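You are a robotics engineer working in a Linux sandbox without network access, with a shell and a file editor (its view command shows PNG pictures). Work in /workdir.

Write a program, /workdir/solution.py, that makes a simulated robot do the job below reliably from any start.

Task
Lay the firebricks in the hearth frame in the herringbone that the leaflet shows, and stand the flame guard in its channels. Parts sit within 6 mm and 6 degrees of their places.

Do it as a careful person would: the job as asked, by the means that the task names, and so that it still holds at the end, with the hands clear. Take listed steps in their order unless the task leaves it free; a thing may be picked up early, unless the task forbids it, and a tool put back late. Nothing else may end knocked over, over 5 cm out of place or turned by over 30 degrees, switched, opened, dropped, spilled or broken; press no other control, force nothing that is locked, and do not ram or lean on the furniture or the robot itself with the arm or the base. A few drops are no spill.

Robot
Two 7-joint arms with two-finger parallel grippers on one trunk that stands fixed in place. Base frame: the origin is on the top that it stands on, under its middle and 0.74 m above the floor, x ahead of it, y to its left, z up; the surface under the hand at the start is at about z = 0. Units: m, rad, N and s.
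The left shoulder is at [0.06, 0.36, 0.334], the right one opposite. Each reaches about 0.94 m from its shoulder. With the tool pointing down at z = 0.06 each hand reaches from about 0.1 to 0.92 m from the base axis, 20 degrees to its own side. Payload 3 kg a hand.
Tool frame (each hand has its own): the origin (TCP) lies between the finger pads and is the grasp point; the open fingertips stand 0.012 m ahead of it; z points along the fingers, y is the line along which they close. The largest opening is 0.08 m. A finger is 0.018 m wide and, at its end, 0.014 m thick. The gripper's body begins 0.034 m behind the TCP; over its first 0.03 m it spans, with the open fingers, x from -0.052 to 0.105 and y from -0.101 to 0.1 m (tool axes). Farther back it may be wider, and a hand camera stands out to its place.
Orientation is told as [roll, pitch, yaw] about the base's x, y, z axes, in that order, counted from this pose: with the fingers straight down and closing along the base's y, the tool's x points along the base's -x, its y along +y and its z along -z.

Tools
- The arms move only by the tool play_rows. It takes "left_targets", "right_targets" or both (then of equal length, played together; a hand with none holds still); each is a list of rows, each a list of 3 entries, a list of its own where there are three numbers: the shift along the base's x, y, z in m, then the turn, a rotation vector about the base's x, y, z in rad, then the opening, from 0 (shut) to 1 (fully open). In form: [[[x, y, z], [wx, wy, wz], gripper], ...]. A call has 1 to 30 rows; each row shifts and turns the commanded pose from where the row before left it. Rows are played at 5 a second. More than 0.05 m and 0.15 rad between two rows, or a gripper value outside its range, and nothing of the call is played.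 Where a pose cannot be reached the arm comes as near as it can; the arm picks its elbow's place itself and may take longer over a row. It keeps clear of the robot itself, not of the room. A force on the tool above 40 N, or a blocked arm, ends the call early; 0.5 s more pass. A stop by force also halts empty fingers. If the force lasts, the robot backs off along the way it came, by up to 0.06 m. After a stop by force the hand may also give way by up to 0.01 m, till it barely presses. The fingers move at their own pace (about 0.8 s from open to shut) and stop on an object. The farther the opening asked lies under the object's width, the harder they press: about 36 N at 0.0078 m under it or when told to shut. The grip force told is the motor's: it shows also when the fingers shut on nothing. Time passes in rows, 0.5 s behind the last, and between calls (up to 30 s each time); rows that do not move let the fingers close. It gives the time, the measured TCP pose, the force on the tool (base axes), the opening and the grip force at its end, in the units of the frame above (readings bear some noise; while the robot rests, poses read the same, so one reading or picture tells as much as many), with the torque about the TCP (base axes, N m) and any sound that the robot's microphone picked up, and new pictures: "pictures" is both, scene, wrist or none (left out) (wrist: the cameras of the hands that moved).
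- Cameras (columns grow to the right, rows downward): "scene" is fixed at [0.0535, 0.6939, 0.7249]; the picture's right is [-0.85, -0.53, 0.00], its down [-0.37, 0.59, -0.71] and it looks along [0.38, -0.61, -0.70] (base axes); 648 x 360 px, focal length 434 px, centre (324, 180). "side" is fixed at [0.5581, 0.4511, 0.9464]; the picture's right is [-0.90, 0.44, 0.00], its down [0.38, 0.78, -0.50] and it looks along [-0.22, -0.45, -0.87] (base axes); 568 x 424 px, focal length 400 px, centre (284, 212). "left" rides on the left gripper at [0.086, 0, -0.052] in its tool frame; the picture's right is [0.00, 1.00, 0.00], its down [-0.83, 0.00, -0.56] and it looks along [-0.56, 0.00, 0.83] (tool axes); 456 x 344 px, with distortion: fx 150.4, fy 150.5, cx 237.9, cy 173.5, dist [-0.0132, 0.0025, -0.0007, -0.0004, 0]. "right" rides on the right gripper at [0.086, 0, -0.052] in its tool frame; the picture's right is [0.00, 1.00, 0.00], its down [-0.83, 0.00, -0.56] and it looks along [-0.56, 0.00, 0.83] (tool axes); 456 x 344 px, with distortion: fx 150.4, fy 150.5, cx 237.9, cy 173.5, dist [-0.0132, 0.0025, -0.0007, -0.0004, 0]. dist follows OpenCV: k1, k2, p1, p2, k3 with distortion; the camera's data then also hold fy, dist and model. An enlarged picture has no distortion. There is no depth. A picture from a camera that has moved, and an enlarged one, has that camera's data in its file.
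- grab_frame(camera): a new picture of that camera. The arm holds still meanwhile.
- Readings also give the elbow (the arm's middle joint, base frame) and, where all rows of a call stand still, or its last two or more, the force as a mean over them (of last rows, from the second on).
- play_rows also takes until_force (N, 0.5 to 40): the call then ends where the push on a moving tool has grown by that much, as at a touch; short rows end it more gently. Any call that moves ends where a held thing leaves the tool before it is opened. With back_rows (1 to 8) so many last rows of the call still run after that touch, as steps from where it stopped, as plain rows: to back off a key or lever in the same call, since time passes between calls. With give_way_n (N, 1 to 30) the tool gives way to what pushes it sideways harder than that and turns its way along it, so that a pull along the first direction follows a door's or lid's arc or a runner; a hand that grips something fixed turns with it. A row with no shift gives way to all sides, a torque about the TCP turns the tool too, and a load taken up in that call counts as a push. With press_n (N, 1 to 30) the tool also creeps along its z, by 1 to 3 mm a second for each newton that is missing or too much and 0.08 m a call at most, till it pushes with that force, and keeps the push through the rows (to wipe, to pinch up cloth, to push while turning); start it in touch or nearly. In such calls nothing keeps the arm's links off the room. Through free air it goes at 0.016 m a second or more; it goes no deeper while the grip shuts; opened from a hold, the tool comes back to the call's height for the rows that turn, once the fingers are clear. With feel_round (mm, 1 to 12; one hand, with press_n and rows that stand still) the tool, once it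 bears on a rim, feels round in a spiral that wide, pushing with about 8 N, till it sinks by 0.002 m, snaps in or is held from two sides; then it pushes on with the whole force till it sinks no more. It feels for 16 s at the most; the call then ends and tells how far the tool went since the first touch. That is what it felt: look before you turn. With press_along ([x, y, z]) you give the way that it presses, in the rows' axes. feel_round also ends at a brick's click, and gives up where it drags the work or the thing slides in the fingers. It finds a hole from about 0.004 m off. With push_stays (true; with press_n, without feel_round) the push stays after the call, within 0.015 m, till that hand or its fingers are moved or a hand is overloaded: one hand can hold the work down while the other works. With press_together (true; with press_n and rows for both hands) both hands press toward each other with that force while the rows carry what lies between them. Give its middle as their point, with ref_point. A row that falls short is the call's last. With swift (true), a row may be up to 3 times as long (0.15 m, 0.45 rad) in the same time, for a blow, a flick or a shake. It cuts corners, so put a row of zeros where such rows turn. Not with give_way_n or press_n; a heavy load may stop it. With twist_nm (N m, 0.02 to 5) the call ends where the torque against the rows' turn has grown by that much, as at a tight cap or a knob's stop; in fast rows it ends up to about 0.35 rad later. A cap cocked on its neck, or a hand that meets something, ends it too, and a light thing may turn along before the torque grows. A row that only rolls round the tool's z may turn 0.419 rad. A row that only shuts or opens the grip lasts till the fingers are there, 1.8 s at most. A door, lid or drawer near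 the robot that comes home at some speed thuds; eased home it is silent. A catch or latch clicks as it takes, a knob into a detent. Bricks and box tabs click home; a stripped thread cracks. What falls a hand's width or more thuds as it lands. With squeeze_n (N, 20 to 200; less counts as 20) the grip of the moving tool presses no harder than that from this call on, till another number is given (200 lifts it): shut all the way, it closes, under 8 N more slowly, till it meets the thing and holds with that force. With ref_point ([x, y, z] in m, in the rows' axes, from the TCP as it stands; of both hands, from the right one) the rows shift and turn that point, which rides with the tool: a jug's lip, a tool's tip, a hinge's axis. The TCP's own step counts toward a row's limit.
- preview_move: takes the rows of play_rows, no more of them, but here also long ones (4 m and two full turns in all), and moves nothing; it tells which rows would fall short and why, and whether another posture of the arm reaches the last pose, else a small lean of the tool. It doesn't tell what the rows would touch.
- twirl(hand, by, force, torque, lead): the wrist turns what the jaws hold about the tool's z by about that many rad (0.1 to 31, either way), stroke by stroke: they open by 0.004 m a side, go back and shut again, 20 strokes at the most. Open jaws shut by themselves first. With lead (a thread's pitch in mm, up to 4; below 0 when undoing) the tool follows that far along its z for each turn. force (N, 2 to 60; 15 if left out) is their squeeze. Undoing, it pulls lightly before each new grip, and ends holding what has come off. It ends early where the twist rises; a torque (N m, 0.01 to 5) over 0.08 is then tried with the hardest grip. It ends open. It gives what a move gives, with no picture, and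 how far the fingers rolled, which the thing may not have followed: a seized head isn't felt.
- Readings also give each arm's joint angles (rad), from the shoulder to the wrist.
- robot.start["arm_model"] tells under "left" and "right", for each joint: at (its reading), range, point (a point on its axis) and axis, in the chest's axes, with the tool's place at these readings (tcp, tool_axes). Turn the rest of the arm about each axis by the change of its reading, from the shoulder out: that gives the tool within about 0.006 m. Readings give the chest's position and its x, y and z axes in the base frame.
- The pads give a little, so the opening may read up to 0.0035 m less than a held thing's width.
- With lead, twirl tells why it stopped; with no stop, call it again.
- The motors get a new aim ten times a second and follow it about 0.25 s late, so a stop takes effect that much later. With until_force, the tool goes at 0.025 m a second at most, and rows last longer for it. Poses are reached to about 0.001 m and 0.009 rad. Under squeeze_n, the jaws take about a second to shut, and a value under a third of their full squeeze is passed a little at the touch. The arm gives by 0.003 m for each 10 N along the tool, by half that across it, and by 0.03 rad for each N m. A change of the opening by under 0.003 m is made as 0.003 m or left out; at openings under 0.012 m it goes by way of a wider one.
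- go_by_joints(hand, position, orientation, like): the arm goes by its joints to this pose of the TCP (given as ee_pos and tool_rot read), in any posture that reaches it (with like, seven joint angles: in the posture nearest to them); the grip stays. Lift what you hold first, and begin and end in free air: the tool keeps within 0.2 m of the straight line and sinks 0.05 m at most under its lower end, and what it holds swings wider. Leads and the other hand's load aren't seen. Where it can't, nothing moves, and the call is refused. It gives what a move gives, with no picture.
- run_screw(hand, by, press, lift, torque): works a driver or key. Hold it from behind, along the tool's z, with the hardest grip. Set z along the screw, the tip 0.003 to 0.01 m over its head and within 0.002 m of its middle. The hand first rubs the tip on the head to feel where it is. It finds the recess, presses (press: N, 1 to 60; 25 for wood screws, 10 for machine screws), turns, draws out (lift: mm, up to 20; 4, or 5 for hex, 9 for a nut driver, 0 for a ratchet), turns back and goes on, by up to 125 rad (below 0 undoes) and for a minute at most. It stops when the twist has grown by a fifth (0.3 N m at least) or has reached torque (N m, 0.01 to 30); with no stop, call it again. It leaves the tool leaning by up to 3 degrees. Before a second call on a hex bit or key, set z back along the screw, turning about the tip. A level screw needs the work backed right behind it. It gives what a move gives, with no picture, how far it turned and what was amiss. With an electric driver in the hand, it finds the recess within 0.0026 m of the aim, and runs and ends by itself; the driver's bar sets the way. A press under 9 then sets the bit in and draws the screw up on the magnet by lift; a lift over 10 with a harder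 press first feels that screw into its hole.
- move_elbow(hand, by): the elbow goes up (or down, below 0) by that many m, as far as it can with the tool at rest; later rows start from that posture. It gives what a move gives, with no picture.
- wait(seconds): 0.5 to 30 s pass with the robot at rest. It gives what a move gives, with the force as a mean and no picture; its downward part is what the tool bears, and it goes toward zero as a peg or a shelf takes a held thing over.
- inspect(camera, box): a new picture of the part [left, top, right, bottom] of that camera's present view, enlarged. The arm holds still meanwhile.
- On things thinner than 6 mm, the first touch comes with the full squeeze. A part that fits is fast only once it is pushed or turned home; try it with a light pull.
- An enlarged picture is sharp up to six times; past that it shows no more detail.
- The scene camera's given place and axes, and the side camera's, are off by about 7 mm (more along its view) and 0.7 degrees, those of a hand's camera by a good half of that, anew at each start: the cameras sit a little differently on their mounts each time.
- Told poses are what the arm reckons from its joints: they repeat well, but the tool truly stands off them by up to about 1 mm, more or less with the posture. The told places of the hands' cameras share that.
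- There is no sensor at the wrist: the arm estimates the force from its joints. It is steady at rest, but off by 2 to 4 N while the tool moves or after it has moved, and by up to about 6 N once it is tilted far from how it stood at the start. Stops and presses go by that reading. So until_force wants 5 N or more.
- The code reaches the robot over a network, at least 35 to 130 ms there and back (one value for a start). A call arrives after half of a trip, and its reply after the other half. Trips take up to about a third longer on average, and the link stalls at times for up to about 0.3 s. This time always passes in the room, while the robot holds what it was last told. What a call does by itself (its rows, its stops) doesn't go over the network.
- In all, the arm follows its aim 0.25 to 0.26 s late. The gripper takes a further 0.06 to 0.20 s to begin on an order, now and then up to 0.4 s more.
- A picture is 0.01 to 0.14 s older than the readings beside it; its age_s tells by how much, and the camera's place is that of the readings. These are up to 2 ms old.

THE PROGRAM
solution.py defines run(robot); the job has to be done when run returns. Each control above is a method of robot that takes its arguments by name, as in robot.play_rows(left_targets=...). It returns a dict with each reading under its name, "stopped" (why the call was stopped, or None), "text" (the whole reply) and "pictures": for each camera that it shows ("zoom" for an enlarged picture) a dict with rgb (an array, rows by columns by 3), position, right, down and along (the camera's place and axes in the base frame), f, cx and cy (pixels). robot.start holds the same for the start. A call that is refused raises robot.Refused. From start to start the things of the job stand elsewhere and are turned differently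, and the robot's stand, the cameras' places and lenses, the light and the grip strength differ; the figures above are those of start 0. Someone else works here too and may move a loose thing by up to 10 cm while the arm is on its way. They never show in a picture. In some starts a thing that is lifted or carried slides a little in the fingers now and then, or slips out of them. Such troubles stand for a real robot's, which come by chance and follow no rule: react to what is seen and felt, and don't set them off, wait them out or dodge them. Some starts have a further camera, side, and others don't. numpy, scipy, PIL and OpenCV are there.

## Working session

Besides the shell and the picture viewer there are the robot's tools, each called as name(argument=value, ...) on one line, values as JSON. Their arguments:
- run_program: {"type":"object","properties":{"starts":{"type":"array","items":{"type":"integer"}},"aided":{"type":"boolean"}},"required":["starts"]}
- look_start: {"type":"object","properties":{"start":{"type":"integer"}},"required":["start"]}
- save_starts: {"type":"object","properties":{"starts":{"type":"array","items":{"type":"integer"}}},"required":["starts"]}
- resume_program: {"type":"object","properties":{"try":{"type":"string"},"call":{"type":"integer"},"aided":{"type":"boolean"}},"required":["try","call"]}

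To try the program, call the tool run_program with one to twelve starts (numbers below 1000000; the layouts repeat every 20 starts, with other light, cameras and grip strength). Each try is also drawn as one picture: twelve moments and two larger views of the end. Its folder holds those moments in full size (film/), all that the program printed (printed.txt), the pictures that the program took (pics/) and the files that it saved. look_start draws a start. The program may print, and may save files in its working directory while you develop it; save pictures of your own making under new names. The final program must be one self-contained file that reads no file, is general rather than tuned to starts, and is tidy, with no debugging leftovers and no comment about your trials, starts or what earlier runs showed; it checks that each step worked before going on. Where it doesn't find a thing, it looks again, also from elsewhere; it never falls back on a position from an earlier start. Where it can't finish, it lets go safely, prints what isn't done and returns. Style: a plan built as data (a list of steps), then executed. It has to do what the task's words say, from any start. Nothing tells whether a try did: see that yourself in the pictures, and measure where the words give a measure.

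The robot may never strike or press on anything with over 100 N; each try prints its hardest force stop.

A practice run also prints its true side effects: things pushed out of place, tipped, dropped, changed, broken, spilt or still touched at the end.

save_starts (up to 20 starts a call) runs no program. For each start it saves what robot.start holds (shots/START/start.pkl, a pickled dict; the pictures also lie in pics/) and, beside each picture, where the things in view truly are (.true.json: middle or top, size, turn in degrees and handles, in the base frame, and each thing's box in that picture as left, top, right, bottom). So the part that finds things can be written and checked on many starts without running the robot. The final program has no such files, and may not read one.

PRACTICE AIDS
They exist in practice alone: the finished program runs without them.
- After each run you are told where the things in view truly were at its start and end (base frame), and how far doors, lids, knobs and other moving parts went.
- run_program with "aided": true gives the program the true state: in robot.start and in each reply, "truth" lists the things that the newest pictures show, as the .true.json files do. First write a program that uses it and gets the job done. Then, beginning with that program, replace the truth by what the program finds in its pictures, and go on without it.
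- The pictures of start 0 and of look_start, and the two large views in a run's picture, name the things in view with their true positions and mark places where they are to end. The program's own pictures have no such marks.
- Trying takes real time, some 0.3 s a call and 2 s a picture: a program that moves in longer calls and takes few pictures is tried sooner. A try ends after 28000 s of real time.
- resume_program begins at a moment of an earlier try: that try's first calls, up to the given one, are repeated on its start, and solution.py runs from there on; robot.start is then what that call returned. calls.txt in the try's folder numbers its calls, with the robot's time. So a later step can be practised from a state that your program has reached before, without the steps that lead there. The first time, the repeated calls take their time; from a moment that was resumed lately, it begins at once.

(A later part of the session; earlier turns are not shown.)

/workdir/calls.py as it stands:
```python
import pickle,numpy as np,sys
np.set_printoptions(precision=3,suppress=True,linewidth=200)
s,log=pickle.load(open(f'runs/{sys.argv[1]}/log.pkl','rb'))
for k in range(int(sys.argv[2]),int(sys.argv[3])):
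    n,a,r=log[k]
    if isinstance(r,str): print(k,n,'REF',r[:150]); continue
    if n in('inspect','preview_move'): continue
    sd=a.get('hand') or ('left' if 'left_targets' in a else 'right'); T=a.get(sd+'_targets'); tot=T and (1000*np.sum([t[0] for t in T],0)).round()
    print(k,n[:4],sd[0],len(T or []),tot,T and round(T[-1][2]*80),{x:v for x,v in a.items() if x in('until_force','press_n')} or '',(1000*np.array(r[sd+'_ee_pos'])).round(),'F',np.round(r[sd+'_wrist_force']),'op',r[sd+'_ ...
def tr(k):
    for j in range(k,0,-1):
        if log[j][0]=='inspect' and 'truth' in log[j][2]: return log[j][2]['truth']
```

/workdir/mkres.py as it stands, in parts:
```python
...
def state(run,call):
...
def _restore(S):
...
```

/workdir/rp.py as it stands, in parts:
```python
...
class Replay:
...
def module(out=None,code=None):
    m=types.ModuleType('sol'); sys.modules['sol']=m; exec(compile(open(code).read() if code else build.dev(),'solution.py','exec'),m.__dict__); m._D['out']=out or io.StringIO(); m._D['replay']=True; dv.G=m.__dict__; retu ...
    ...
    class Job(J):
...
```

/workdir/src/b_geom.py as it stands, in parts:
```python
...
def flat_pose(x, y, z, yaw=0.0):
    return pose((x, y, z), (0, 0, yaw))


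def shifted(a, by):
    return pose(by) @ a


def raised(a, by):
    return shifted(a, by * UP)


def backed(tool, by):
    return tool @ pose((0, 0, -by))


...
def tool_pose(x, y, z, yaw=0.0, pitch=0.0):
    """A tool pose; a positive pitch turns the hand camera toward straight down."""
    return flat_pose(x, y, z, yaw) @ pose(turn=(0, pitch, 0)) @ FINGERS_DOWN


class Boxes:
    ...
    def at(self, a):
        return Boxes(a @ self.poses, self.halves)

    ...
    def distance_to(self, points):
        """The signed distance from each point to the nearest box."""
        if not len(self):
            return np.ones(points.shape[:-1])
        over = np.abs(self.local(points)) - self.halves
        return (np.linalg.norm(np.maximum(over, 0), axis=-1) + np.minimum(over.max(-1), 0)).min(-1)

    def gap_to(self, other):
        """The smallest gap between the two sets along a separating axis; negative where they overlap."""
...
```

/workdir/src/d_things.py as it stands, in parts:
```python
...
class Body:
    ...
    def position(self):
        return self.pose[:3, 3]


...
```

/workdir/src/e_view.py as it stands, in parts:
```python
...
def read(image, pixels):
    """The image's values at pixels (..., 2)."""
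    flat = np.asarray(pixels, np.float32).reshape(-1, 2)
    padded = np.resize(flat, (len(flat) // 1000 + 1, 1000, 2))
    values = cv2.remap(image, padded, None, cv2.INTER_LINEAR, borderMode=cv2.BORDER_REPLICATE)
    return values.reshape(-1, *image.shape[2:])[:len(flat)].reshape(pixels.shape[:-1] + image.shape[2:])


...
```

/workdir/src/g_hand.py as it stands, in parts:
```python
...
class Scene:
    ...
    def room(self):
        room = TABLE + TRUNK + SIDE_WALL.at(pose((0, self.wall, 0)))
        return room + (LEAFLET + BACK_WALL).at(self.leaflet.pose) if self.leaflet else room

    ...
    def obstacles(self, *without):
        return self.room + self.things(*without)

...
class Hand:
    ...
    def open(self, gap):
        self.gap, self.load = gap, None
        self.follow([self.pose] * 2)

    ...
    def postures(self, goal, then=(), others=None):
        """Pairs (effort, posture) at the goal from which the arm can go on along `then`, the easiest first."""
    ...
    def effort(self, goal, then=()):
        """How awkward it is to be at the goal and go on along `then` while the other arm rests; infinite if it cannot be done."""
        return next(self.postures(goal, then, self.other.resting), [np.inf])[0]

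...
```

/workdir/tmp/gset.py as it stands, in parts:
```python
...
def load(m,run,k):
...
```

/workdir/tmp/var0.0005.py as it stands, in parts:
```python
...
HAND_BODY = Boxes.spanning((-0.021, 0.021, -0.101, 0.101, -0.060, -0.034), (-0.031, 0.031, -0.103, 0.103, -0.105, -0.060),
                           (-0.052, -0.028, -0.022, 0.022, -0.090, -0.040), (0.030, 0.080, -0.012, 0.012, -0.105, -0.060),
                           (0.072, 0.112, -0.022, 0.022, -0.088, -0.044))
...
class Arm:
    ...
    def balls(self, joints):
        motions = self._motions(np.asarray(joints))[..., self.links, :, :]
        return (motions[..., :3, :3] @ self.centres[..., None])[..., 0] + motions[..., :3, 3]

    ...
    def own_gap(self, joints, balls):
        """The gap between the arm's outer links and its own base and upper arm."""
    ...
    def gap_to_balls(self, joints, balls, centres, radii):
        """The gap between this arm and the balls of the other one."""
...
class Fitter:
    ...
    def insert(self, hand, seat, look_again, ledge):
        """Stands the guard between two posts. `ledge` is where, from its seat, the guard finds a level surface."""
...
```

```bash
cd /workdir && cat mkres.py build.py && ls runs/043_start69 && cat tmp/stress.py
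```

```text
"""python mkres.py RUN CALL [probe.py ...] : dev build that takes up the state the run had at that log index."""
import sys,os,pickle,base64,numpy as np
sys.path.insert(0,'/workdir')
import build
def state(run,call):
    f=f'tmp/state_{run}_{call}.pkl'
    if not os.path.exists(f):
        import rp,contextlib,io
        with contextlib.redirect_stdout(io.StringIO()): m,J=rp.replay('runs/'+run,call)
        sc=J.scene; s0=pickle.load(open(f'runs/{run}/log.pkl','rb'))[0]; L=lambda b:b and b.pose.tolist()
        S=dict(wall=float(sc.wall),bodies={n:L(getattr(sc,n)) for n in('leaflet','frame','holders','guard')},loose=[(b.cells,L(b)) for b in sc.loose],
          laid=[((p.column,p.row,p.columns,p.rows),L(b)) for p,b in sc.laid.items()],places=[(p.column,p.row,p.columns,p.rows) for p in J.survey.places],
          mounts=[h.mount.pose.tolist() for h in J.hands],casts=[h.cast for h in J.hands],
          start={k:s0[k] for k in('arm_model','chest position','chest axes')},lens={h.side:({k:float(h.lens[k]) for k in('f','cx','cy')},h.lens['rgb'].shape) for h in J.hands})
        pickle.dump(S,open(f,'wb'))
    return pickle.load(open(f,'rb'))
RESTORE='''
def _restore(S):
    init=Job.__init__
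    def new(s,robot):
        class R:
            def __getattr__(_,n): return getattr(robot,n)
        r=R(); r.start=dict(robot.wait(seconds=0.5)); r.start.update(S['start']); r.start['pictures']={k:dict(l,rgb=np.zeros(shape,np.uint8)) for k,(l,shape) in S['lens'].items()}
        init(s,r); sc=s.scene; sc.wall=S['wall']; A=np.array
        for n,shape,fin in(('leaflet',SHEET,'mirror'),('frame',FRAME,'iron'),('holders',POSTS,'iron'),('guard',GUARD,'mirror')):
            if S['bodies'][n]: setattr(sc,n,Body(shape,A(S['bodies'][n]),fin))
        sc.loose=[new_brick(c,A(p)) for c,p in S['loose']]; sc.laid={Place(*q):new_brick(Place(*q).cells,A(p)) for q,p in S['laid']}
        v=s.survey; v.places=[Place(*q) for q in S['places']]; v.wall_known=v.frame_known=v.parts_known=True; v.rounds=1; sc.guard_taken=S.get("taken",False); sc.guard_waits=not sc.guard_taken
        for h,mo,c in zip(s.hands,S['mounts'],S['casts']): h.mount.pose=A(mo); h.cast=c; h.calibrated=True; h.gap=h.opening
        _D['job']=s
    Job.__init__=new
'''
if __name__=='__main__':
    S=state(sys.argv[1],int(sys.argv[2])); S["taken"]=bool(os.environ.get("TAKEN"))
    code=build.dev().replace('\n_run = run\n','\n'+RESTORE+f'from numpy import array\n_restore({S!r})\n_run = run\n')
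    if os.environ.get('FRESH'): code=code.replace('v.rounds=1;','v.rounds=1; v.parts_known=False;')
    compile(code,'s','exec'); open('solution.py','w').write(code); print('ok')
import glob,sys
src=''.join(open(f).read() for f in sorted(glob.glob('/workdir/src/*.py')))
PROBE=[a for a in sys.argv[1:] if a.endswith('.py')]
def dev(): return src+'\n_HOOKS = '+repr(open('/workdir/hooks.py').read()+''.join(open(p).read() for p in PROBE))+'\n'+open('/workdir/devtail.py').read()
if __name__=='__main__':
    s=src if 'final' in sys.argv else dev(); compile(s,'s','exec'); open('/workdir/solution.py','w').write(s); print(len(s.split('\n')),'lines')
calls.txt
film
film.png
log.pkl
out.txt
pics
printed.txt
solution.py
_S=dict(rng=None,load=None,left=None,guard=0,bricks=0)
_follow=Hand.follow
def _f(s,path,**o):
    if _S['rng'] is None: _S['rng']=np.random.default_rng(int(s.lens['rgb'].astype(np.int64).sum())%100003)
    rng=_S['rng']
    if not s.load:
        if not s.other.load: _S['load']=None
        return _follow(s,path,**o)
    if s.load is not _S['load']:
        _S['load']=s.load; g=s.load is s.scene.guard
        _S['left']=rng.uniform(0.03,0.45 if g else 0.55) if (_S['guard']<1 if g else _S['bricks']<6 and rng.random()<0.08+0.045*len(s.scene.laid)) else 9
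    for k,(a,b) in enumerate(zip([s.pose]+path,path)):
        _S['left']-=distance(a,b)
        if _S['left']<0:
            first=max(0,k-26); _follow(s,path[:first],**o); rows=s.rows(path[first:k+3]); gap=min(1,(s.opening+0.014)/MAX_OPENING)
            for r in rows[s.side+'_targets'][k-first:]: r[2]=gap
            body=s.load; _S['guard' if body is s.scene.guard else 'bricks']+=1; _S['load']=None
            with suppress(Trouble): s.command(s.robot.play_rows,**rows,**o)
            s.open(gap*MAX_OPENING); s.shut(); P('DROP at',_fmt(body.pose),body.finish); raise Trouble('dropped')
    _follow(s,path,**o)
Hand.follow=_f
```

```bash
cd /workdir && cat src/h_survey.py && ls runs/043_start69/film | head -20
```

```text
# ---------------------------------------------------------------------------------- looking round

BOARDS = {"right": 0.28, "left": 0.91}      # about how far from the side wall the parts boards lie


def patch(x, y, half_x, half_y):
    return np.array([x, y, 0.02]) + CORNERS * (half_x, half_y, 0)


class Survey:
    """Finds the room and the things in it, and keeps the scene up to date."""

    def __init__(self, scene, left, right):
        self.scene, self.left, self.right = scene, left, right
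        self.places, self.leaflet_views = [], []
        self.wall_known = self.frame_known = self.parts_known = self.checked = False
        self.rounds = 0

    def views_from(self, hand, tools, points):
        """Views of the points from each of the tool poses that the hand can get to."""
        hand.other.park()
        hand.gap, views = MAX_OPENING, []
        for tool in tools:
            if hand.shell.at(tool).gap_to(self.scene.obstacles()) > 0.012 and hand.effort(tool) < np.inf:
                hand.go(tool)
                views += hand.views(points)
        if not views:
            raise Trouble(f"the {hand.side} hand finds no place to look from")
        return views

    def read_leaflet(self):
        hand = self.right
        hand.other.park()
        for x, y in ((0.42, -0.15), (0.38, -0.28), (0.38, 0.0), (0.32, -0.15)):
            hand.go(tool_pose(x, y, 0.27, 0, -0.45))
            wide = hand.look()
            for rough in red_patches(wide)[:3]:
                close = hand.look(wide.at_height(rough, PANEL[:, 2]))
                for corners in red_patches(close)[:1]:
                    places = read_pattern(close, corners)
                    if places:
                        self.places, self.leaflet_views = laying_order(places), [wide]
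                        self.scene.leaflet = Body(SHEET, leaflet_pose(close, corners), "mirror")
                        return
        raise Trouble("the leaflet's plan cannot be made out")

    def find_frame(self):
        scene = self.scene
        y = scene.leaflet.position[1]
        for x, aside, yaw in ((0.35, 0, 0), (0.33, -0.12, 0.6), (0.33, 0.12, -0.3)):
            views = self.views_from(self.right, [aimed_at((x, y + aside, 0), yaw, 0.45, 0.33)], patch(x, y + aside, 0.2, 0.25))
            before = [scene.frame.pose] if self.left.calibrated else []
            guesses = [guess for guess in frame_guesses(views, scene.leaflet.boxes) if all(angle(guess, old) < np.pi / 2 for old in before)]
            self.frame_known = (bool(before) and self.fit_hearth(views, before, (0.005,), 0.8)
                                or self.fit_hearth(views, before + guesses, (0.01, 0.005), 0.65))
            if self.frame_known:
                return
        raise Trouble("the hearth frame is not to be seen")

    def fit_hearth(self, views, guesses, searches, enough):
        """Fits the frame, with the bricks that lie in it, from each guess. Keeps the best fit if its agreement is enough."""
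        scene, fits = self.scene, []
        hiders = scene.hiders(scene.frame, *scene.laid.values())
        for guess in guesses:
            frame = Body(FRAME, flat_pose(*guess[:2, 3], 0, yaw_of(guess)), "iron")
            bricks = [new_brick(brick.cells, frame.pose @ inverse(scene.frame.pose) @ brick.pose) for brick in scene.laid.values()]
            for search in searches:
                spreads = {frame: spread(search / 2, 0.001, 0.003, 3 * search), **dict.fromkeys(bricks, IN_PLACE)}
                fit_edges(views, spreads, hiders, search, frame)
            fits.append([frame, *bricks])
        frame, *bricks = best = max(fits, key=agreement)
        if agreement(best) < enough:
            return False
        scene.frame = frame
        for laid, brick in zip(scene.laid.values(), bricks):
            laid.pose = brick.pose
        return True

    def follow_hearth(self, views):
        if not self.fit_hearth(views, [self.scene.frame.pose], (0.004,), 0.5):
            raise Trouble("the frame is not where it was")

    def frame_views(self, hand, stands):
        frame = self.scene.frame
        x, y, _ = frame.position - hand.arm.shoulder
        tools = [aimed_at(frame.position, np.arctan2(y, x) / 2 + yaw, pitch, 0.25) for yaw, pitch in stands]
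        return self.views_from(hand, tools, frame.boxes.corners())

    def calibrate(self, hand):
        """Finds how the hand's camera sits on its mount, and makes sure which way round the frame lies, from views of the frame."""
        scene, fits = self.scene, []
        views = self.frame_views(hand, ((0.9, 0.35), (0, 0.1), (-0.9, 0.35)))
        stances, hiders = {view.stance: STANCE_ERROR for view in views}, scene.hiders(scene.frame)
        for turn in (np.eye(4), flat_pose(0, 0.012, 0, np.pi)):
            frame = Body(FRAME, flat_pose(*scene.frame.position[:2], 0, yaw_of(scene.frame.pose)) @ turn, "iron")
            for search, more in ((0.012, {}), (0.005, {}), (0.002, stances)):
                fit_edges(views, {frame: ON_TABLE, hand.mount: MOUNT_ERROR, **more}, hiders, search)
            fits.append((frame, hand.mount.pose))
            for correction in (hand.mount, *stances):
                correction.pose = np.eye(4)
        frame, mount = max(fits, key=lambda fit: fit[0].match)
        if frame.match < 0.85 or len(views) < 4:
            raise Trouble(f"the {hand.side} camera's views of the frame do not agree")
        scene.frame, hand.mount.pose, hand.calibrated = frame, mount, True
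        if hand is self.right:
            fit_edges(self.leaflet_views + views[::2], {scene.leaflet: spread(0.008, 0.0005, 0.002, 0.03)}, Boxes(), 0.012)

    def find_wall(self):
        for x, y, pitch in ((0.38, -0.34, 0.35), (0.42, -0.30, 0.55), (0.36, -0.30, 0.15)):
            self.right.other.park()
            self.right.go(aimed_at((x, y, 0), 0, pitch, 0.33))
            wall = find_side_wall(self.right.look())
            if wall:
                self.scene.wall, self.wall_known = wall, True
                return
        raise Trouble("the side wall is not to be seen")

    def board_middle(self, hand):
        return np.array([0.37, self.scene.wall + BOARDS[hand.side], BOARD_TOP])

    def board_views(self, hand):
        """Views of the hand's side of the table; from elsewhere in each round."""
        x, y, _ = self.board_middle(hand)
        inward, height = -np.sign(y) * (0.0, 0.5, 0.25)[self.rounds % 3], (0.0, 0.05, 0.1)[self.rounds % 3]
        tools = [aimed_at((x + ahead, y, 0), inward, pitch, 0.31 + height) for ahead, pitch in ((0.05, 0.55), (-0.01, 0.2))]
        return self.views_from(hand, tools, patch(x, y, 0.17, 0.22))

    def hearth_views(self):
        return self.frame_views(self.right, ((0.5, 0.45), (-0.4, 0.3)))

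    def check_bricks(self, views):
        """A brick that is seen not to lie at its place counts as loose again."""
        scene = self.scene
        self.follow_hearth(views)
        for place, brick in list(scene.laid.items()):
            covered = scene.guard and not scene.guard_stands and scene.guard.boxes.gap_to(brick.boxes) < 0.02
            if not covered and not self.is_seated(views, place, brick):
                del scene.laid[place]
                self.parts_known = False

    def check_hearth(self):
        self.check_bricks(self.hearth_views())
        self.checked = self.scene.guard_stands and len(self.scene.laid) == len(self.places)

    def find_guard(self, areas):
        """Looks for the guard in its holders on a board, unless it has been taken out of them, and then anywhere."""
        scene = self.scene
        waiting = None if scene.guard_taken else find_waiting_guard(areas[:2], scene.leaflet.boxes + scene.frame.boxes.grown(0.01))
        scene.guard_waits = waiting is not None
        scene.guard, scene.holders = waiting or (find_fallen_guard(areas, scene.leaflet.boxes), scene.holders)

    def find_parts(self):
        """Checks which places are filled, and finds the guard and all bricks that are not in place."""
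        scene = self.scene
        right, middle, left = self.board_views(self.right), self.hearth_views(), self.board_views(self.left)
        self.rounds += 1
        y = scene.frame.position[1]
        areas = [(right, (0.10, 0.66, -0.72, y - 0.1)), (left, (0.10, 0.66, y + 0.1, 0.72)), (middle, (0.10, 0.60, y - 0.2, y + 0.2))]
        if not scene.guard_stands:
            self.find_guard(areas)
        self.check_bricks(middle)
        scene.loose = []
        for (lie, top), (views, area) in itertools.product(((FLAT, 0.028), (FLAT, 0.048), (ON_SIDE, 0.053)), areas):
            known = scene.loose + list(scene.laid.values())
            wanted = {cells: count - sum(brick.cells == cells for brick in known) for cells, count in BRICKS.items()}
            if any(wanted.values()):
                scene.loose += find_bricks(views, wanted, known, scene.hiders(*known), lie, top, area)
        for place, brick in itertools.product(self.places, list(scene.loose)):
            if (place not in scene.laid and brick.cells == place.cells and distance(brick.pose, scene.frame.pose @ place.pose) < 0.012
                    and self.is_seated(middle, place, brick)):
                scene.loose.remove(brick)
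                scene.laid[place] = brick
        self.parts_known = bool(scene.guard) and len(scene.loose) + len(scene.laid) == len(self.places) or self.rounds % 3 == 0

    @staticmethod
    def guard_views(hand, guard):
        """Views of the standing guard's face and of its two ends."""
        hand.other.park()
        hand.gap = MAX_OPENING
        hand.travel([(aimed_at(guard.position, yaw_of(guard.pose) + side * (np.pi / 2 + aside), pitch, 0.2), ())
                     for side in (-1, 1) for aside, pitch in ((0, 0), (0.25, 0.2), (-0.25, 0.2))])
        ends = [apply(guard.pose, CORNERS * (0.02, 0.02, 0.03) + (side * 0.105, 0, 0)) for side in (-1, 1)]
        return [hand.look(points) for points in (guard.boxes.grown(0.01).corners(), *ends)]

    def measure_guard(self, views):
        """Finds exactly where the guard is, in its holders or elsewhere."""
        scene = self.scene
        if scene.guard_waits:
            scene.guard, scene.holders = fit = fit_in_holders(views, scene.guard.pose, scene.hiders(scene.guard, scene.holders))
        else:
            refit(views, scene.guard, lengthwise(scene.guard), FALLEN / 5, scene.hiders(scene.guard), 0.005)
            fit = [scene.guard]
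        if agreement(fit) < 0.7:
            raise Trouble("the guard is not where it was")

    def guard_stands(self, hand):
        """Looks whether the guard stands in the frame's channels."""
        scene, guard = self.scene, self.scene.guard
        views = self.guard_views(hand, guard)
        fit_edges(views, {guard: spread(0.0015, 0.001, 0.01, 0.005)}, scene.hiders(guard), 0.003)
        off = inverse(scene.frame.pose @ GUARD_IN_FRAME) @ guard.pose
        scene.guard_stands = guard.match > 0.65 and np.linalg.norm(off[:3, 3]) < 0.004 and tilt_of(off) < 0.05
        return scene.guard_stands

    def is_seated(self, views, place, brick):
        """Fits the brick to the views and tells whether it lies flat at its place. One that did before gets the benefit of a doubt."""
        hiders, seat = self.scene.hiders(brick), self.scene.frame.pose @ place.pose
        off = inverse(seat) @ brick.pose
        flat = new_brick(brick.cells, seat @ flat_pose(*off[:2, 3], 0, yaw_of(off)))
        refit(views, flat, [seat], spread(0.001, 0.0004, 0.003, 0.02), hiders, 0.002)
        if flat.match < 0.95:
            x, y, _ = 0.15 * brick.half
            leaning = [seat @ pose((0, 0, lift), lean * axis) for lift, axis in zip((y, x), np.eye(3)) for lean in (0.15, -0.15)]
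            for other_poses, margin in (([], 0.2 if place in self.scene.laid else 0.0), (leaning, 0.2)):
                refit(views, brick, other_poses, spread(0.001, 0.002, 0.04, 0.02), hiders, 0.003)
                if brick.match > flat.match + margin and brick.boxes.corners()[:, 2].max() > seat[2, 3] + HALF_HEIGHT + 0.005:
                    return False
        off = inverse(seat) @ flat.pose
        if not is_brick(views, flat, hiders) or np.hypot(*off[:2, 3]) > 0.005 or abs(wrap(yaw_of(off), place.cells * np.pi / 2)) > 0.08:
            return False
        brick.pose, brick.match, brick.seen = seat @ flat_pose(*off[:2, 3], 0, yaw_of(off)), flat.match, flat.seen
        return True


00_0s.png
01_45s.png
02_105s.png
03_148s.png
04_214s.png
05_335s.png
06_470s.png
07_728s.png
08_891s.png
09_1077s.png
10_1336s.png
11_1527s.png
```

View /workdir/runs/043_start69/film.png

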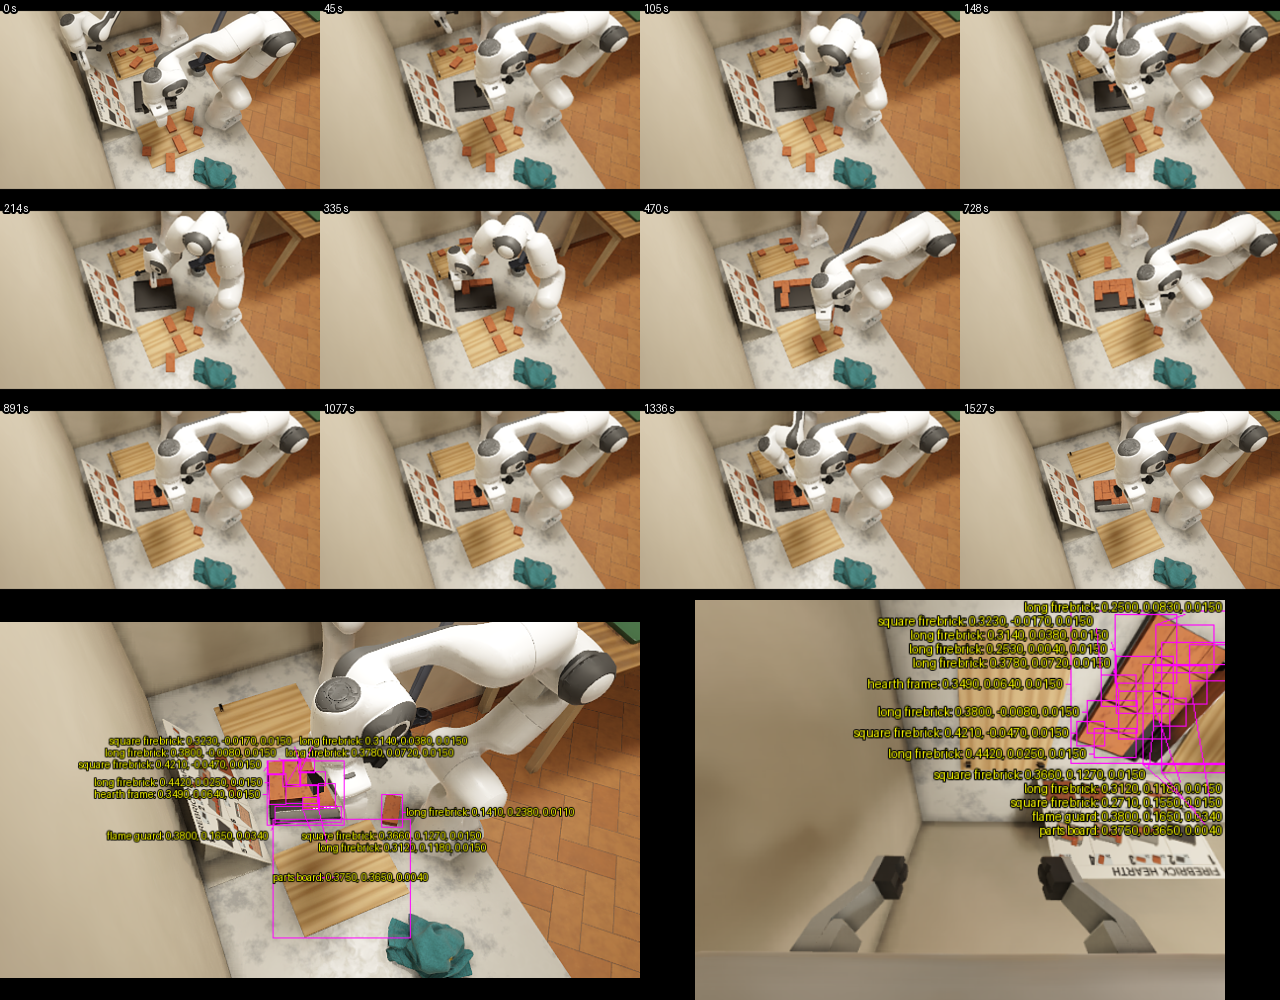

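```bash
cd /workdir && cat rp.py && cat > tmp/t90.py <<'E'
import pickle,sys
log=pickle.load(open('runs/043_start69/log.pkl','rb'))
print(type(log),len(log),type(log[1]), list(log[1].keys()) if isinstance(log[1],dict) else log[1][:2])
E
python tmp/t90.py; python calls.py 043_start69 606 618 | cut -c1-260
```

```text
"""Offline replay: replay(run, upto, cap) runs the dev build on the logged replies."""
import pickle,glob,cv2,numpy as np,sys,os,io,types
sys.path.insert(0,'/workdir')
import build,dv
from dv import mont,draw
class Stop(BaseException): pass
class Replay:
    replay=True
    class Refused(Exception): pass
    def __init__(s,run,upto=10**9):
        s.start,s.log=pickle.load(open(f'{run}/log.pkl','rb')); s.k=0; s.upto=upto; s.first=s.start if 'arm_model' in s.start and 'left' in s.start['pictures'] else pickle.load(open(sorted(glob.glob('runs/*_start'+run.split('start')[1]+'/log.pkl'))[0],'rb'))[0]
        z=sorted(glob.glob(f'{run}/pics/*_zoom.png'),key=lambda f:int(os.path.basename(f).split('_')[0]))
        ks=[k for k,c in enumerate(s.log) if c[0]=='inspect']; s.png=dict(zip(ks,z[len(z)-len(ks):]))
    def reply(s,k):
        r=dict(s.log[k][2])
        if k in s.png: r['pictures']={'zoom':dict(r['pictures']['zoom'],rgb=cv2.imread(s.png[k])[...,::-1].copy())}
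        return r
    def __getattr__(s,name):
        def call(**kw):
            if s.k>=min(s.upto,len(s.log)): raise Stop()
            n,a,r=s.log[s.k]
            if n!=name: print('DIVERGED at',s.k,n,name); raise Stop()
            s.k+=1
            if isinstance(r,str): raise s.Refused(r)
            return s.reply(s.k-1)
        return call
def module(out=None,code=None):
    m=types.ModuleType('sol'); sys.modules['sol']=m; exec(compile(open(code).read() if code else build.dev(),'solution.py','exec'),m.__dict__); m._D['out']=out or io.StringIO(); m._D['replay']=True; dv.G=m.__dict__; return m
def replay(run,upto=10**9,out=None,setup=None,own=True):
    m=module(out,own and f'{run}/solution.py'); J=m.Job; box={}
    class Job(J):
        def __init__(s,r): J.__init__(s,r); box['job']=s
    m.Job=Job
    if setup: setup(m)
    try: m.run(Replay(run,upto))
    except Stop: pass
    return m,box['job']
def view_at(m,R,k,mount,cast=None):
    """The view of log entry k (an inspect call)."""
    r=R.reply(k); side=R.log[k][1]['camera']; p=r['pictures']['zoom']
    if cast is None: cast=float(np.median(m.redness_of(R.first['pictures'][side]['rgb'])))
    v=m.View(p,cast,mount,m.Correction(),m.Boxes())
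    v.hand=(m.finger_boxes(next(c[2][side+'_opening'] for c in R.log[k::-1] if side+'_opening' in c[2] and not isinstance(c[2],str))).grown(0.0015)+m.PALM).at(v.told@m.inverse(m.CAMERA)); v.reply=r; v.side=side; return v
<class 'tuple'> 2 <class 'list'> [('go_by_joints', {'hand': 'left', 'position': [0.4000002669480837, 0.3599074635713699, 0.4500001864001235], 'orientation': [-1.809646570012639e-16, 0.0, -1.3723436884427617e-16], 'like': [-0.07083404672657734, -0.6986109928493072, 0.052430554297440146, 2.409018438568043, 0.03406381833772887, 1.4307208687148263, -0.03547802816901413]}, {'stopped': None, 'text': 'clock: 1.4\nleft_ee_pos: [0.3996, 0.36, 0.4497]\nleft_tool_rot: [0.0, -0.004, 0.0]\nleft_wrist_force: [-1.0, -0.8, -0.5]\nleft_torque: [0.18, -0.21, 0.07]\nleft_opening: 0.0799\nleft_gripper_force: 0.1\nleft_joint angles: [-0.063, -0.702, 0.047, 2.412, 0.031, 1.428, -0.031]\nleft_elbow: [-0.0809, 0.3468, 0.629]\nright_ee_pos: [0.6773, -0.1134, 0.2866]\nright_tool_rot: [0.0, 0.0, 0.0]\nright_wrist_force: [0.1, 0.1, -0.1]\nright_torque: [-0.05, 0.05, 0.02]\nright_opening: 0.0799\nright_gripper_force: 0.0\nright_joint angles: [0.284, 0.394, 0.112, 1.648, -0.049, 1.101, 0.408]\nright_elbow: [0.2471, -0.2959, 0.5942]\nchest position: [-0.0, -0.0001, 0.334]\nchest axes: [[1.0, 0.0001, 0.0], [-0.0001, 1.0, 0.0], [0.0, 0.0, 1.0]]', 'clock': 1.4, 'left_ee_pos': [0.3996, 0.36, 0.4497], 'left_tool_rot': [0.0, -0.004, 0.0], 'left_wrist_force': [-1.0, -0.8, -0.5], 'left_torque': [0.18, -0.21, 0.07], 'left_opening': 0.0799, 'left_gripper_force': 0.1, 'left_joint angles': [-0.063, -0.702, 0.047, 2.412, 0.031, 1.428, -0.031], 'left_elbow': [-0.0809, 0.3468, 0.629], 'right_ee_pos': [0.6773, -0.1134, 0.2866], 'right_tool_rot': [0.0, 0.0, 0.0], 'right_wrist_force': [0.1, 0.1, -0.1],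 'right_torque': [-0.05, 0.05, 0.02], 'right_opening': 0.0799, 'right_gripper_force': 0.0, 'right_joint angles': [0.284, 0.394, 0.112, 1.648, -0.049, 1.101, 0.408], 'right_elbow': [0.2471, -0.2959, 0.5942], 'chest position': [-0.0, -0.0001, 0.334], 'chest axes': [[1.0, 0.0001, 0.0], [-0.0001, 1.0, 0.0], [0.0, 0.0, 1.0]], 'truth': [{'name': 'hearth frame', 'centre': [0.349, 0.064, 0.015], 'size': [0.259, 0.227, 0.03], 'yaw': -17.0, 'tilt': 0, 'foot_top_z': [0.0, 0.03]}, {'name': 'long firebrick', 'centre': [0.232, -0.391, 0.019], 'size': [0.099, 0.049, 0.022], 'yaw': -14.0, 'tilt': 0, 'foot_top_z': [0.008, 0.03]}, {'name': 'square firebrick', 'centre': [0.434, -0.351, 0.019], 'size': [0.049, 0.049, 0.022], 'yaw': 9.0, 'tilt': 0, 'foot_top_z': [0.008, 0.03]}, {'name': 'long firebrick', 'centre': [0.368, -0.225, 0.019], 'size': [0.099, 0.049, 0.022], 'yaw': 33.0, 'tilt': 0, 'foot_top_z': [0.008, 0.03]}, {'name': 'square firebrick', 'centre': [0.342, -0.352, 0.019], 'size': [0.049, 0.049, 0.022], 'yaw': -58.0, 'tilt': 0, 'foot_top_z': [0.008, 0.03]}, {'name': 'long firebrick', 'centre': [0.223, -0.308, 0.019], 'size': [0.099, 0.049, 0.022], 'yaw': 0.0, 'tilt': 0, 'foot_top_z': [0.008, 0.03]}, {'name': 'long firebrick', 'centre': [0.203, -0.16, 0.018], 'size': [0.099, 0.049, 0.022], 'yaw': -5.0, 'tilt': 8, 'foot_top_z': [0.0, 0.035]}, {'name': 'long firebrick', 'centre': [0.345, 0.299, 0.019], 'size': [0.099, 0.049, 0.022], 'yaw': -90.0, 'tilt': 0, 'foot_top_z': [0.008, 0.03]}, {'name': 'long firebrick', 'centre': [0.345, 0.431, 0.019], 'size': [0.099, 0.049, 0.022], 'yaw': -90.0, 'tilt': 0, 'foot_top_z': [0.008, 0.03]}, {'name': 'long firebrick', 'centre': [0.207, 0.282, 0.018], 'size': [0.099, 0.049, 0.022], 'yaw': -126.0, 'tilt': 9, 'foot_top_z': [0.0, 0.036]}, {'name': 'square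 firebrick', 'centre': [0.21, 0.402, 0.018], 'size': [0.049, 0.049, 0.022], 'yaw': -40.0, 'tilt': 13, 'foot_top_z': [0.0, 0.037]}, {'name': 'square firebrick', 'centre': [0.529, 0.399, 0.019], 'size': [0.049, 0.049, 0.022], 'yaw': 156.0, 'tilt': 0, 'foot_top_z': [0.008, 0.03]}, {'name': 'long firebrick', 'centre': [0.434, 0.506, 0.018], 'size': [0.099, 0.049, 0.022], 'yaw': -113.0, 'tilt': 7, 'foot_top_z': [0.0, 0.036]}, {'name': 'flame guard', 'centre': [0.51, -0.265, 0.038], 'size': [0.22, 0.003, 0.06], 'yaw': -90.0, 'tilt': 0, 'foot_top_z': [0.008, 0.068]}, {'name': 'firebrick hearth leaflet', 'centre': [0.641, 0.05, 0.133], 'size': [0.42, 0.193, 0.265], 'yaw': -90.0, 'tilt': 0, 'foot_top_z': [0.0, 0.265]}, {'name': 'parts board', 'centre': [0.375, -0.265, 0.017], 'size': [0.26, 0.32, 0.034], 'yaw': -90.0, 'tilt': 0, 'foot_top_z': [0.0, 0.034]}], 'pictures': {}}), ('preview_move', {'right_targets': [[[0.0, 0.0, 0.0], [0.0, 0.0, 0.0], 1.0], [[0.0, 0.0, 0.0], [0.0, 0.0, 0.0], 1.0], [[-0.03675714285714282, -0.00522857142857143, -0.00237142857142858], [0.0, -0.0642857142857143, 0.0], 1.0], [[-0.03675714285714293, -0.00522857142857143, -0.00237142857142858], [0.0, -0.06428571428571427, 0.0], 1.0], [[-0.03675714285714282, -0.005228571428571416, -0.00237142857142858], [0.0, -0.06428571428571427, 0.0], 1.0], [[-0.03675714285714282, -0.0052285714285714435, -0.0023714285714285244], [0.0, -0.0642857142857143, 0.0], 1.0], [[-0.03675714285714293, -0.005228571428571416, -0.00237142857142858], [0.0, -0.06428571428571432, 0.0], 1.0], [[-0.03675714285714282, -0.005228571428571416, -0.00237142857142858], [0.0, -0.0642857142857142, 0.0], 1.0], [[-0.03675714285714288, -0.0052285714285714435, -0.00237142857142858], [0.0, -0.06428571428571436, 0.0], 1.0], [[0.0, 0.0, 0.0], [0.0, 0.0, 0.0],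 1.0], [[0.0, 0.0, 0.0], [0.0, 0.0, 0.0], 1.0]]}, {'stopped': None, 'text': 'every row is in reach', 'every row is in reach': '', 'truth': [{'name': 'hearth frame', 'centre': [0.349, 0.064, 0.015], 'size': [0.259, 0.227, 0.03], 'yaw': -17.0, 'tilt': 0, 'foot_top_z': [0.0, 0.03]}, {'name': 'long firebrick', 'centre': [0.232, -0.391, 0.019], 'size': [0.099, 0.049, 0.022], 'yaw': -14.0, 'tilt': 0, 'foot_top_z': [0.008, 0.03]}, {'name': 'square firebrick', 'centre': [0.434, -0.351, 0.019], 'size': [0.049, 0.049, 0.022], 'yaw': 9.0, 'tilt': 0, 'foot_top_z': [0.008, 0.03]}, {'name': 'long firebrick', 'centre': [0.368, -0.225, 0.019], 'size': [0.099, 0.049, 0.022], 'yaw': 33.0, 'tilt': 0, 'foot_top_z': [0.008, 0.03]}, {'name': 'square firebrick', 'centre': [0.342, -0.352, 0.019], 'size': [0.049, 0.049, 0.022], 'yaw': -58.0, 'tilt': 0, 'foot_top_z': [0.008, 0.03]}, {'name': 'long firebrick', 'centre': [0.223, -0.308, 0.019], 'size': [0.099, 0.049, 0.022], 'yaw': 0.0, 'tilt': 0, 'foot_top_z': [0.008, 0.03]}, {'name': 'long firebrick', 'centre': [0.203, -0.16, 0.018], 'size': [0.099, 0.049, 0.022], 'yaw': -5.0, 'tilt': 8, 'foot_top_z': [0.0, 0.035]}, {'name': 'long firebrick', 'centre': [0.345, 0.299, 0.019], 'size': [0.099, 0.049, 0.022], 'yaw': -90.0, 'tilt': 0, 'foot_top_z': [0.008, 0.03]}, {'name': 'long firebrick', 'centre': [0.345, 0.431, 0.019], 'size': [0.099, 0.049, 0.022], 'yaw': -90.0, 'tilt': 0, 'foot_top_z': [0.008, 0.03]}, {'name': 'long firebrick', 'centre': [0.207, 0.282, 0.018], 'size': [0.099, 0.049, 0.022], 'yaw': -126.0, 'tilt': 9, 'foot_top_z': [0.0, 0.036]}, {'name': 'square firebrick', 'centre': [0.21, 0.402, 0.018], 'size': [0.049, 0.049, 0.022], 'yaw': -40.0, 'tilt': 13, 'foot_top_z': [0.0, 0.037]}, {'name': 'square firebrick', 'centre': [0.529, 0.399, 0.019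], 'size': [0.049, 0.049, 0.022], 'yaw': 156.0, 'tilt': 0, 'foot_top_z': [0.008, 0.03]}, {'name': 'long firebrick', 'centre': [0.434, 0.506, 0.018], 'size': [0.099, 0.049, 0.022], 'yaw': -113.0, 'tilt': 7, 'foot_top_z': [0.0, 0.036]}, {'name': 'flame guard', 'centre': [0.51, -0.265, 0.038], 'size': [0.22, 0.003, 0.06], 'yaw': -90.0, 'tilt': 0, 'foot_top_z': [0.008, 0.068]}, {'name': 'firebrick hearth leaflet', 'centre': [0.641, 0.05, 0.133], 'size': [0.42, 0.193, 0.265], 'yaw': -90.0, 'tilt': 0, 'foot_top_z': [0.0, 0.265]}, {'name': 'parts board', 'centre': [0.375, -0.265, 0.017], 'size': [0.26, 0.32, 0.034], 'yaw': -90.0, 'tilt': 0, 'foot_top_z': [0.0, 0.034]}], 'pictures': {}})]
609 play l 4 [ 0.  0. 30.] 56  [366. 127. 105.] F [-2. -0.  0.] op 0.0559 
610 go_b l 0 None None  [451. 232. 274.] F [-1.  0. -2.] op 0.0559 
611 go_b l 0 None None  [400. 360. 450.] F [ 0.  0. -2.] op 0.0559 
613 play r 24 [-183.  654. -388.] 79  [216. 294.  62.] F [-1. -0.  1.] op 0.0799 
616 play r 6 [11.  5. 38.] 79  [227. 298. 100.] F [0. 1. 0.] op 0.0799 
```

```bash
cd /workdir && cat > tmp/t91.py <<'E'
import sys,io,contextlib,pickle,itertools,numpy as np
sys.path.insert(0,'/workdir')
import rp,mkres
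S=mkres.state('043_start69',648)
print(S['loose'])
E
time python tmp/t91.py | cut -c1-600; cat devtail.py | head -60
```

```text
[(2, [[0.5778634153454244, -0.8161166359890819, -0.005244965889902626, 0.1403808938711111], [0.8161306266455195, 0.577866477887943, 0.0010648871186905563, 0.2385560580401511], [0.002161817872426588, -0.004895936605824478, 0.9999856780715605, 0.012267856574972464], [0.0, 0.0, 0.0, 1.0]]), (1, [[0.6192044513540063, -0.7552774483844975, -0.2148064789180874, 0.209715163444037], [0.7755243935021983, 0.6311010348763524, 0.016534777320680427, 0.4023759135463053], [0.12307624671898094, -0.17682607200240508, 0.9765166551338327, 0.018434433963813043], [0.0, 0.0, 0.0, 1.0]])]


# ==== development wrapper (not part of the final program)
import pickle as _pk, time as _tm, traceback as _tb, functools as _ft
np.set_printoptions(precision=1, suppress=True, linewidth=200)
_D = dict(seen={}, log=[], truth={}, out=None, job=None, depth=0)
def P(*a):
    print(f"[{len(_D['log'])}]", *a, file=_D['out'], flush=True)
def _slim(r):
    r = dict(r)
    r['pictures'] = {k: {a: b for a, b in p.items() if a != 'rgb'} for k, p in r.get('pictures', {}).items()}
    return r
class _Rec:
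    def __init__(s, robot):
        s.r, s.Refused, s.start = robot, robot.Refused, robot.start
    def __getattr__(s, name):
        def call(**k):
            try: r = getattr(s.r, name)(**k)
            except s.Refused as e:
                _D['log'].append((name, k, str(e))); P('REFUSED', name, e); raise
            _D['log'].append((name, k, _slim(r)))
            if r.get('truth'): _D['truth'] = r['truth']; _D['seen'].update({t['name']: t for t in r['truth']})
            if r.get('stopped'): P('STOP', name, r['stopped'])
            t = [l for l in r['text'].split('\n') if l.strip() and not l.startswith(('left_', 'right_', 'clock', 'chest'))]
            if name in ('play_rows', 'go_by_joints') and any(w in r['text'] for w in ('short', 'sound', 'thud', 'click')): P('TEXT', ' '.join(t)[:300])
            return r
        return call
def _fmt(a):
    return f"({a[0,3]*1000:.1f},{a[1,3]*1000:.1f},{a[2,3]*1000:.1f} y{np.degrees(yaw_of(a)):.1f} t{np.degrees(tilt_of(a)):.1f})"
def _err(b):
    T = [t for t in _D['truth'] or [] if 'firebrick' in t['name'] and 'leaflet' not in t['name']] if b.finish == 'clay' else [t for t in _D['truth'] or [] if t['name'] == ('flame guard' if b.shape is GUARD else 'hearth frame')]
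    if not T: return ''
    p = apply(b.pose, (0, 0.009, 0.015)) if b.shape is FRAME else b.position
    t = min(T, key=lambda t: np.linalg.norm(p - t['centre']))
    return f"err{(p - t['centre'])*1000} {wrap(np.degrees(yaw_of(b.pose)) - t['yaw'], 90):.1f}/{np.degrees(tilt_of(b.pose)) - t['tilt']:.1f}"
def _hook(cls, name, after=None, before=None):
    f = getattr(cls, name)
    @_ft.wraps(f)
    def g(*a, **k):
        t = _tm.time()
        if before: P(name, before(*a, **k))
        try: r = f(*a, **k)
        except Trouble as e:
            P(name, 'TROUBLE', e); raise
        if after: P(name, after(r, *a, **k), f"{_tm.time()-t:.0f}s")
        return r
    setattr(cls, name, staticmethod(g) if isinstance(cls.__dict__[name], staticmethod) else g)
def _b(b): return f"{b.cells if b.finish=='clay' else ''}{_fmt(b.pose)} m{b.match:.2f}/{b.seen} {_err(b)}"
exec(_HOOKS)
_run = run
def run(robot):
    _D['out'] = _D['out'] or open('out.txt', 'w'); _D['truth'] = robot.start.get('truth')
    try: _run(_Rec(robot))
    except Exception:
        P(_tb.format_exc()); print('CRASH', _tb.format_exc()[-300:])
    finally:
        if not _D.get('replay'): _pk.dump((robot.start, _D['log']), open('log.pkl', 'wb'))
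real	2m52.195s
user	2m56.909s
sys	0m0.891s
```

```bash
cd /workdir && cat > tmp/off.py <<'E'
"""offline job from a saved state"""
import sys,io,pickle,numpy as np
sys.path.insert(0,'/workdir')
import rp,mkres
def job(run,call):
    S=mkres.state(run,call); m=rp.module(sys.stdout)
    st,log=pickle.load(open(f'runs/{run}/log.pkl','rb'))
    last=next(c[2] for c in log[call-1::-1] if not isinstance(c[2],str) and 'left_ee_pos' in c[2])
    exec(mkres.RESTORE,m.__dict__); m._restore(S)
    class R:
        class Refused(Exception): pass
        def wait(s,**k): return dict(last)
    return m,m.Job(R())
E
cat > tmp/t92.py <<'E'
from off import *
import itertools
m,J=job('043_start69',648)
np.set_printoptions(precision=3,suppress=True,linewidth=200)
b=J.scene.loose[0]
for h in J.hands:
  print(h.side,h.arm.shoulder)
  for yaw in np.arange(0,360,45)+54.7:
    row=[]
    for pitch in (-0.8,-0.55,-0.3,0,0.3,0.55,0.8):
        t=m.tool_pose(*b.position[:2],0.03,np.radians(yaw),pitch)
        q=h.arm.postures(t)
        if not len(q): row.append('   none      '); continue
        arm=h.arm; balls=arm.balls(q); other=h.other.arm.balls(h.other.resting); outer=(arm.links>=2)&(arm.links<=7)
        a=np.array([arm.own_gap(q,balls)-0.029,arm.gap_to_balls(q,balls,other,h.other.arm.radii)-0.03,(J.scene.room.distance_to(balls[...,outer,:])-arm.radii[outer]).min(-1)-0.025])
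        k=a.min(0).argmax(); row.append('%4.0f%4.0f%4.0f '%tuple(a[:,k]*1000))
    print('%4.0f'%yaw,'|'.join(row))
E
cd /workdir && PYTHONSAFEPATH= python -c "import sys; sys.path.insert(0,'tmp'); exec(open('tmp/t92.py').read())"
```

```text
left [0.06  0.36  0.334]
  55  -32 280 -22 | -41 220 -56 | -49 243 -23 | -65 361  67 | -71 381  62 | -71 413  49 | -71 428  26 
 100   28 268   6 | -47 294  25 |  -1 265  -4 | -15 367  67 |   none      |   none      | -89 428  18 
 145   29 306  30 | -44 357  49 |  -1 321  62 | -15 366  67 |   none      |   none      | -93 417  21 
 190  -28 319  30 | -37 382  49 | -46 328  62 | -63 379  67 | -74 271  -2 | -74 325  45 | -74 249  -5 
 235  -71 430  30 | -71 448  49 | -71 385  62 | -65 360  67 | -49 243 -24 | -41 220 -57 | -32 280 -21 
 280  -89 481  19 |   none      |   none      | -62 383  67 | -50 246 -14 | -38 294  25 |  -6 268   6 
 325  -93 410  30 |   none      |   none      | -65 362  67 | -52 319  60 | -33 241 -24 |  -6 307  30 
 370  -74 246 -10 | -74 321  38 | -74 272  -1 | -63 379  67 | -46 328  62 | -37 381  49 | -28 241 -26 
right [ 0.06  -0.36   0.334]
  55  207 -33 -33 | 157 -42   1 | 160 -50 -40 | 189 -66 -33 | 218 -72 -65 | 206 -72 -54 | 208 -72 -72 
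 100  180  27   6 | 179  12  13 | 157  -2  -5 | 169 -24  19 | 219 -59 -40 | 212 -85 -84 | 195 -90 -62 
 145  208  28  30 | 198  13  23 | 188  -2  -1 | 169 -24  19 | 184 -61 -41 | 218 -90 -11 | 184 -94 -20 
 190  214 -29 -21 | 206 -38 -14 | 205 -47 -43 | 193 -64 -52 | 168 -75 -31 | 164 -75 -48 | 164 -75 -58 
 235  207 -72 -52 | 206 -72 -59 | 219 -72 -65 | 190 -66 -34 | 210 -50 -44 | 158 -42 -29 | 160 -33 -21 
 280  190 -90  -1 | 210 -85 -83 | 198 -68 -52 | 193 -63 -54 | 208 -51 -30 | 157 -33 -32 | 199  -7  -1 
 325  185 -94 -34 | 217 -90  -6 | 175 -74  20 | 189 -66 -33 | 203 -53 -32 | 209 -34 -31 | 210  -7  23 
 370  211 -75 -45 | 214 -75 -39 | 168 -75 -31 | 192 -64 -48 | 207 -47 -45 | 208 -38 -35 | 213 -29 -14 
```

```bash
cd /workdir && cat > tmp/t93.py <<'E'
from off import *
import itertools,time
m,J=job('043_start69',648)
sc=J.scene; b=sc.loose[0]; sc.loose=[b]
for off in (0.0,0.012):
 for ang in (-80,-55,-25,0,30,60):
  row=[]
  for r in (0.11,0.12,0.13,0.145,0.16):
    d=np.array([np.cos(np.radians(ang)),np.sin(np.radians(ang)),0])
    b.pose=m.flat_pose(*(np.array([0.06,0.36,0.011])+r*d),0.95); shift=0.05*d; ok=set()
    for pitch,k in itertools.product((0,-0.45,0.7,0.85,0.95),range(8)):
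        yaw=0.95+k*np.pi/4
        t=m.backed(m.flat_pose(*b.position[:2],0.022+0.009*abs(np.sin(pitch)),yaw)@m.tool_pose(off*np.sign(pitch),0,0,0,pitch),m.FINGERTIP)
        if min(m.HAND_BODY.at(at).gap_to(sc.obstacles(b)) for at in (t,m.shifted(t,shift)))>0.003:
            for h in J.hands:
                if h.effort(m.raised(t,m.HOVER),[t,m.shifted(t,shift)])<np.inf: ok.add(f'{h.side[0]}{pitch}')
    row.append(f"{r}: {','.join(sorted(ok)):34s}")
  print(off,ang,' '.join(row))
E
time python -c "import sys; sys.path.insert(0,'tmp'); exec(open('tmp/t93.py').read())"
```

```text
0.0 -80 0.11:                                    0.12:                                    0.13: l0.95,r0.95                        0.145:                                    0.16:                                   
0.0 -55 0.11:                                    0.12:                                    0.13: l0.95,r0.95                        0.145: l0.85,l0.95,r-0.45,r0.85,r0.95     0.16: l0.7,l0.85,l0.95,r0.7,r0.85,r0.95 
0.0 -25 0.11:                                    0.12: l0.95,r0.95                        0.13: l0.85,l0.95,r0.95                  0.145: l0.85,l0.95,r-0.45,r0.85,r0.95     0.16: l0.7,l0.85,l0.95,r-0.45,r0.7,r0.85,r0.95
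0.0 0 0.11:                                    0.12: l0.95                              0.13: l0.85,l0.95,r-0.45,r0.95           0.145: l0.85,l0.95,r-0.45,r0.85,r0.95     0.16: l0.7,l0.85,l0.95,r-0.45,r0.7,r0.85,r0.95
0.0 30 0.11:                                    0.12:                                    0.13: l0.95                              0.145: l0.85,l0.95                        0.16: l0.7,l0.85,l0.95                  
0.0 60 0.11:                                    0.12: l0.95                              0.13: l0.85,l0.95                        0.145: l0.85,l0.95                        0.16: l-0.45,l0.7,l0.85,l0.95           
0.012 -80 0.11:                                    0.12: l0.95,r0.95                        0.13: l-0.45,l0.85,l0.95,r0.85,r0.95     0.145:                                    0.16:                                   
0.012 -55 0.11: l0.95                              0.12: l0.95,r0.95                        0.13: l0.85,l0.95,r-0.45,r0.85,r0.95     0.145: l0.7,l0.85,l0.95,r-0.45,r0.7,r0.85,r0.95 0.16: l0.7,l0.85,l0.95,r0.7,r0.85,r0.95 
0.012 -25 0.11: l0.95,r0.95                        0.12: l0.85,l0.95,r-0.45,r0.95           0.13: l0.85,l0.95,r-0.45,r0.85,r0.95     0.145: l0.7,l0.85,l0.95,r-0.45,r0.7,r0.85,r0.95 0.16: l0.7,l0.85,l0.95,r-0.45,r0.7,r0.85,r0.95
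0.012 0 0.11: l0.95                              0.12: l0.85,l0.95,r-0.45,r0.95           0.13: l0.85,l0.95,r-0.45,r0.85,r0.95     0.145: l0.7,l0.85,l0.95,r-0.45,r0.7,r0.85,r0.95 0.16: l0.7,l0.85,l0.95,r-0.45,r0.7,r0.85,r0.95
0.012 30 0.11: l0.95                              0.12: l0.95                              0.13: l0.85,l0.95                        0.145: l0.7,l0.85,l0.95                   0.16: l0.7,l0.85,l0.95                  
0.012 60 0.11: l0.95                              0.12: l0.85,l0.95                        0.13: l0.85,l0.95                        0.145: l0.7,l0.85,l0.95                   0.16: l0.7,l0.85,l0.95                  
real	0m24.231s
user	0m24.158s
sys	0m0.260s
```

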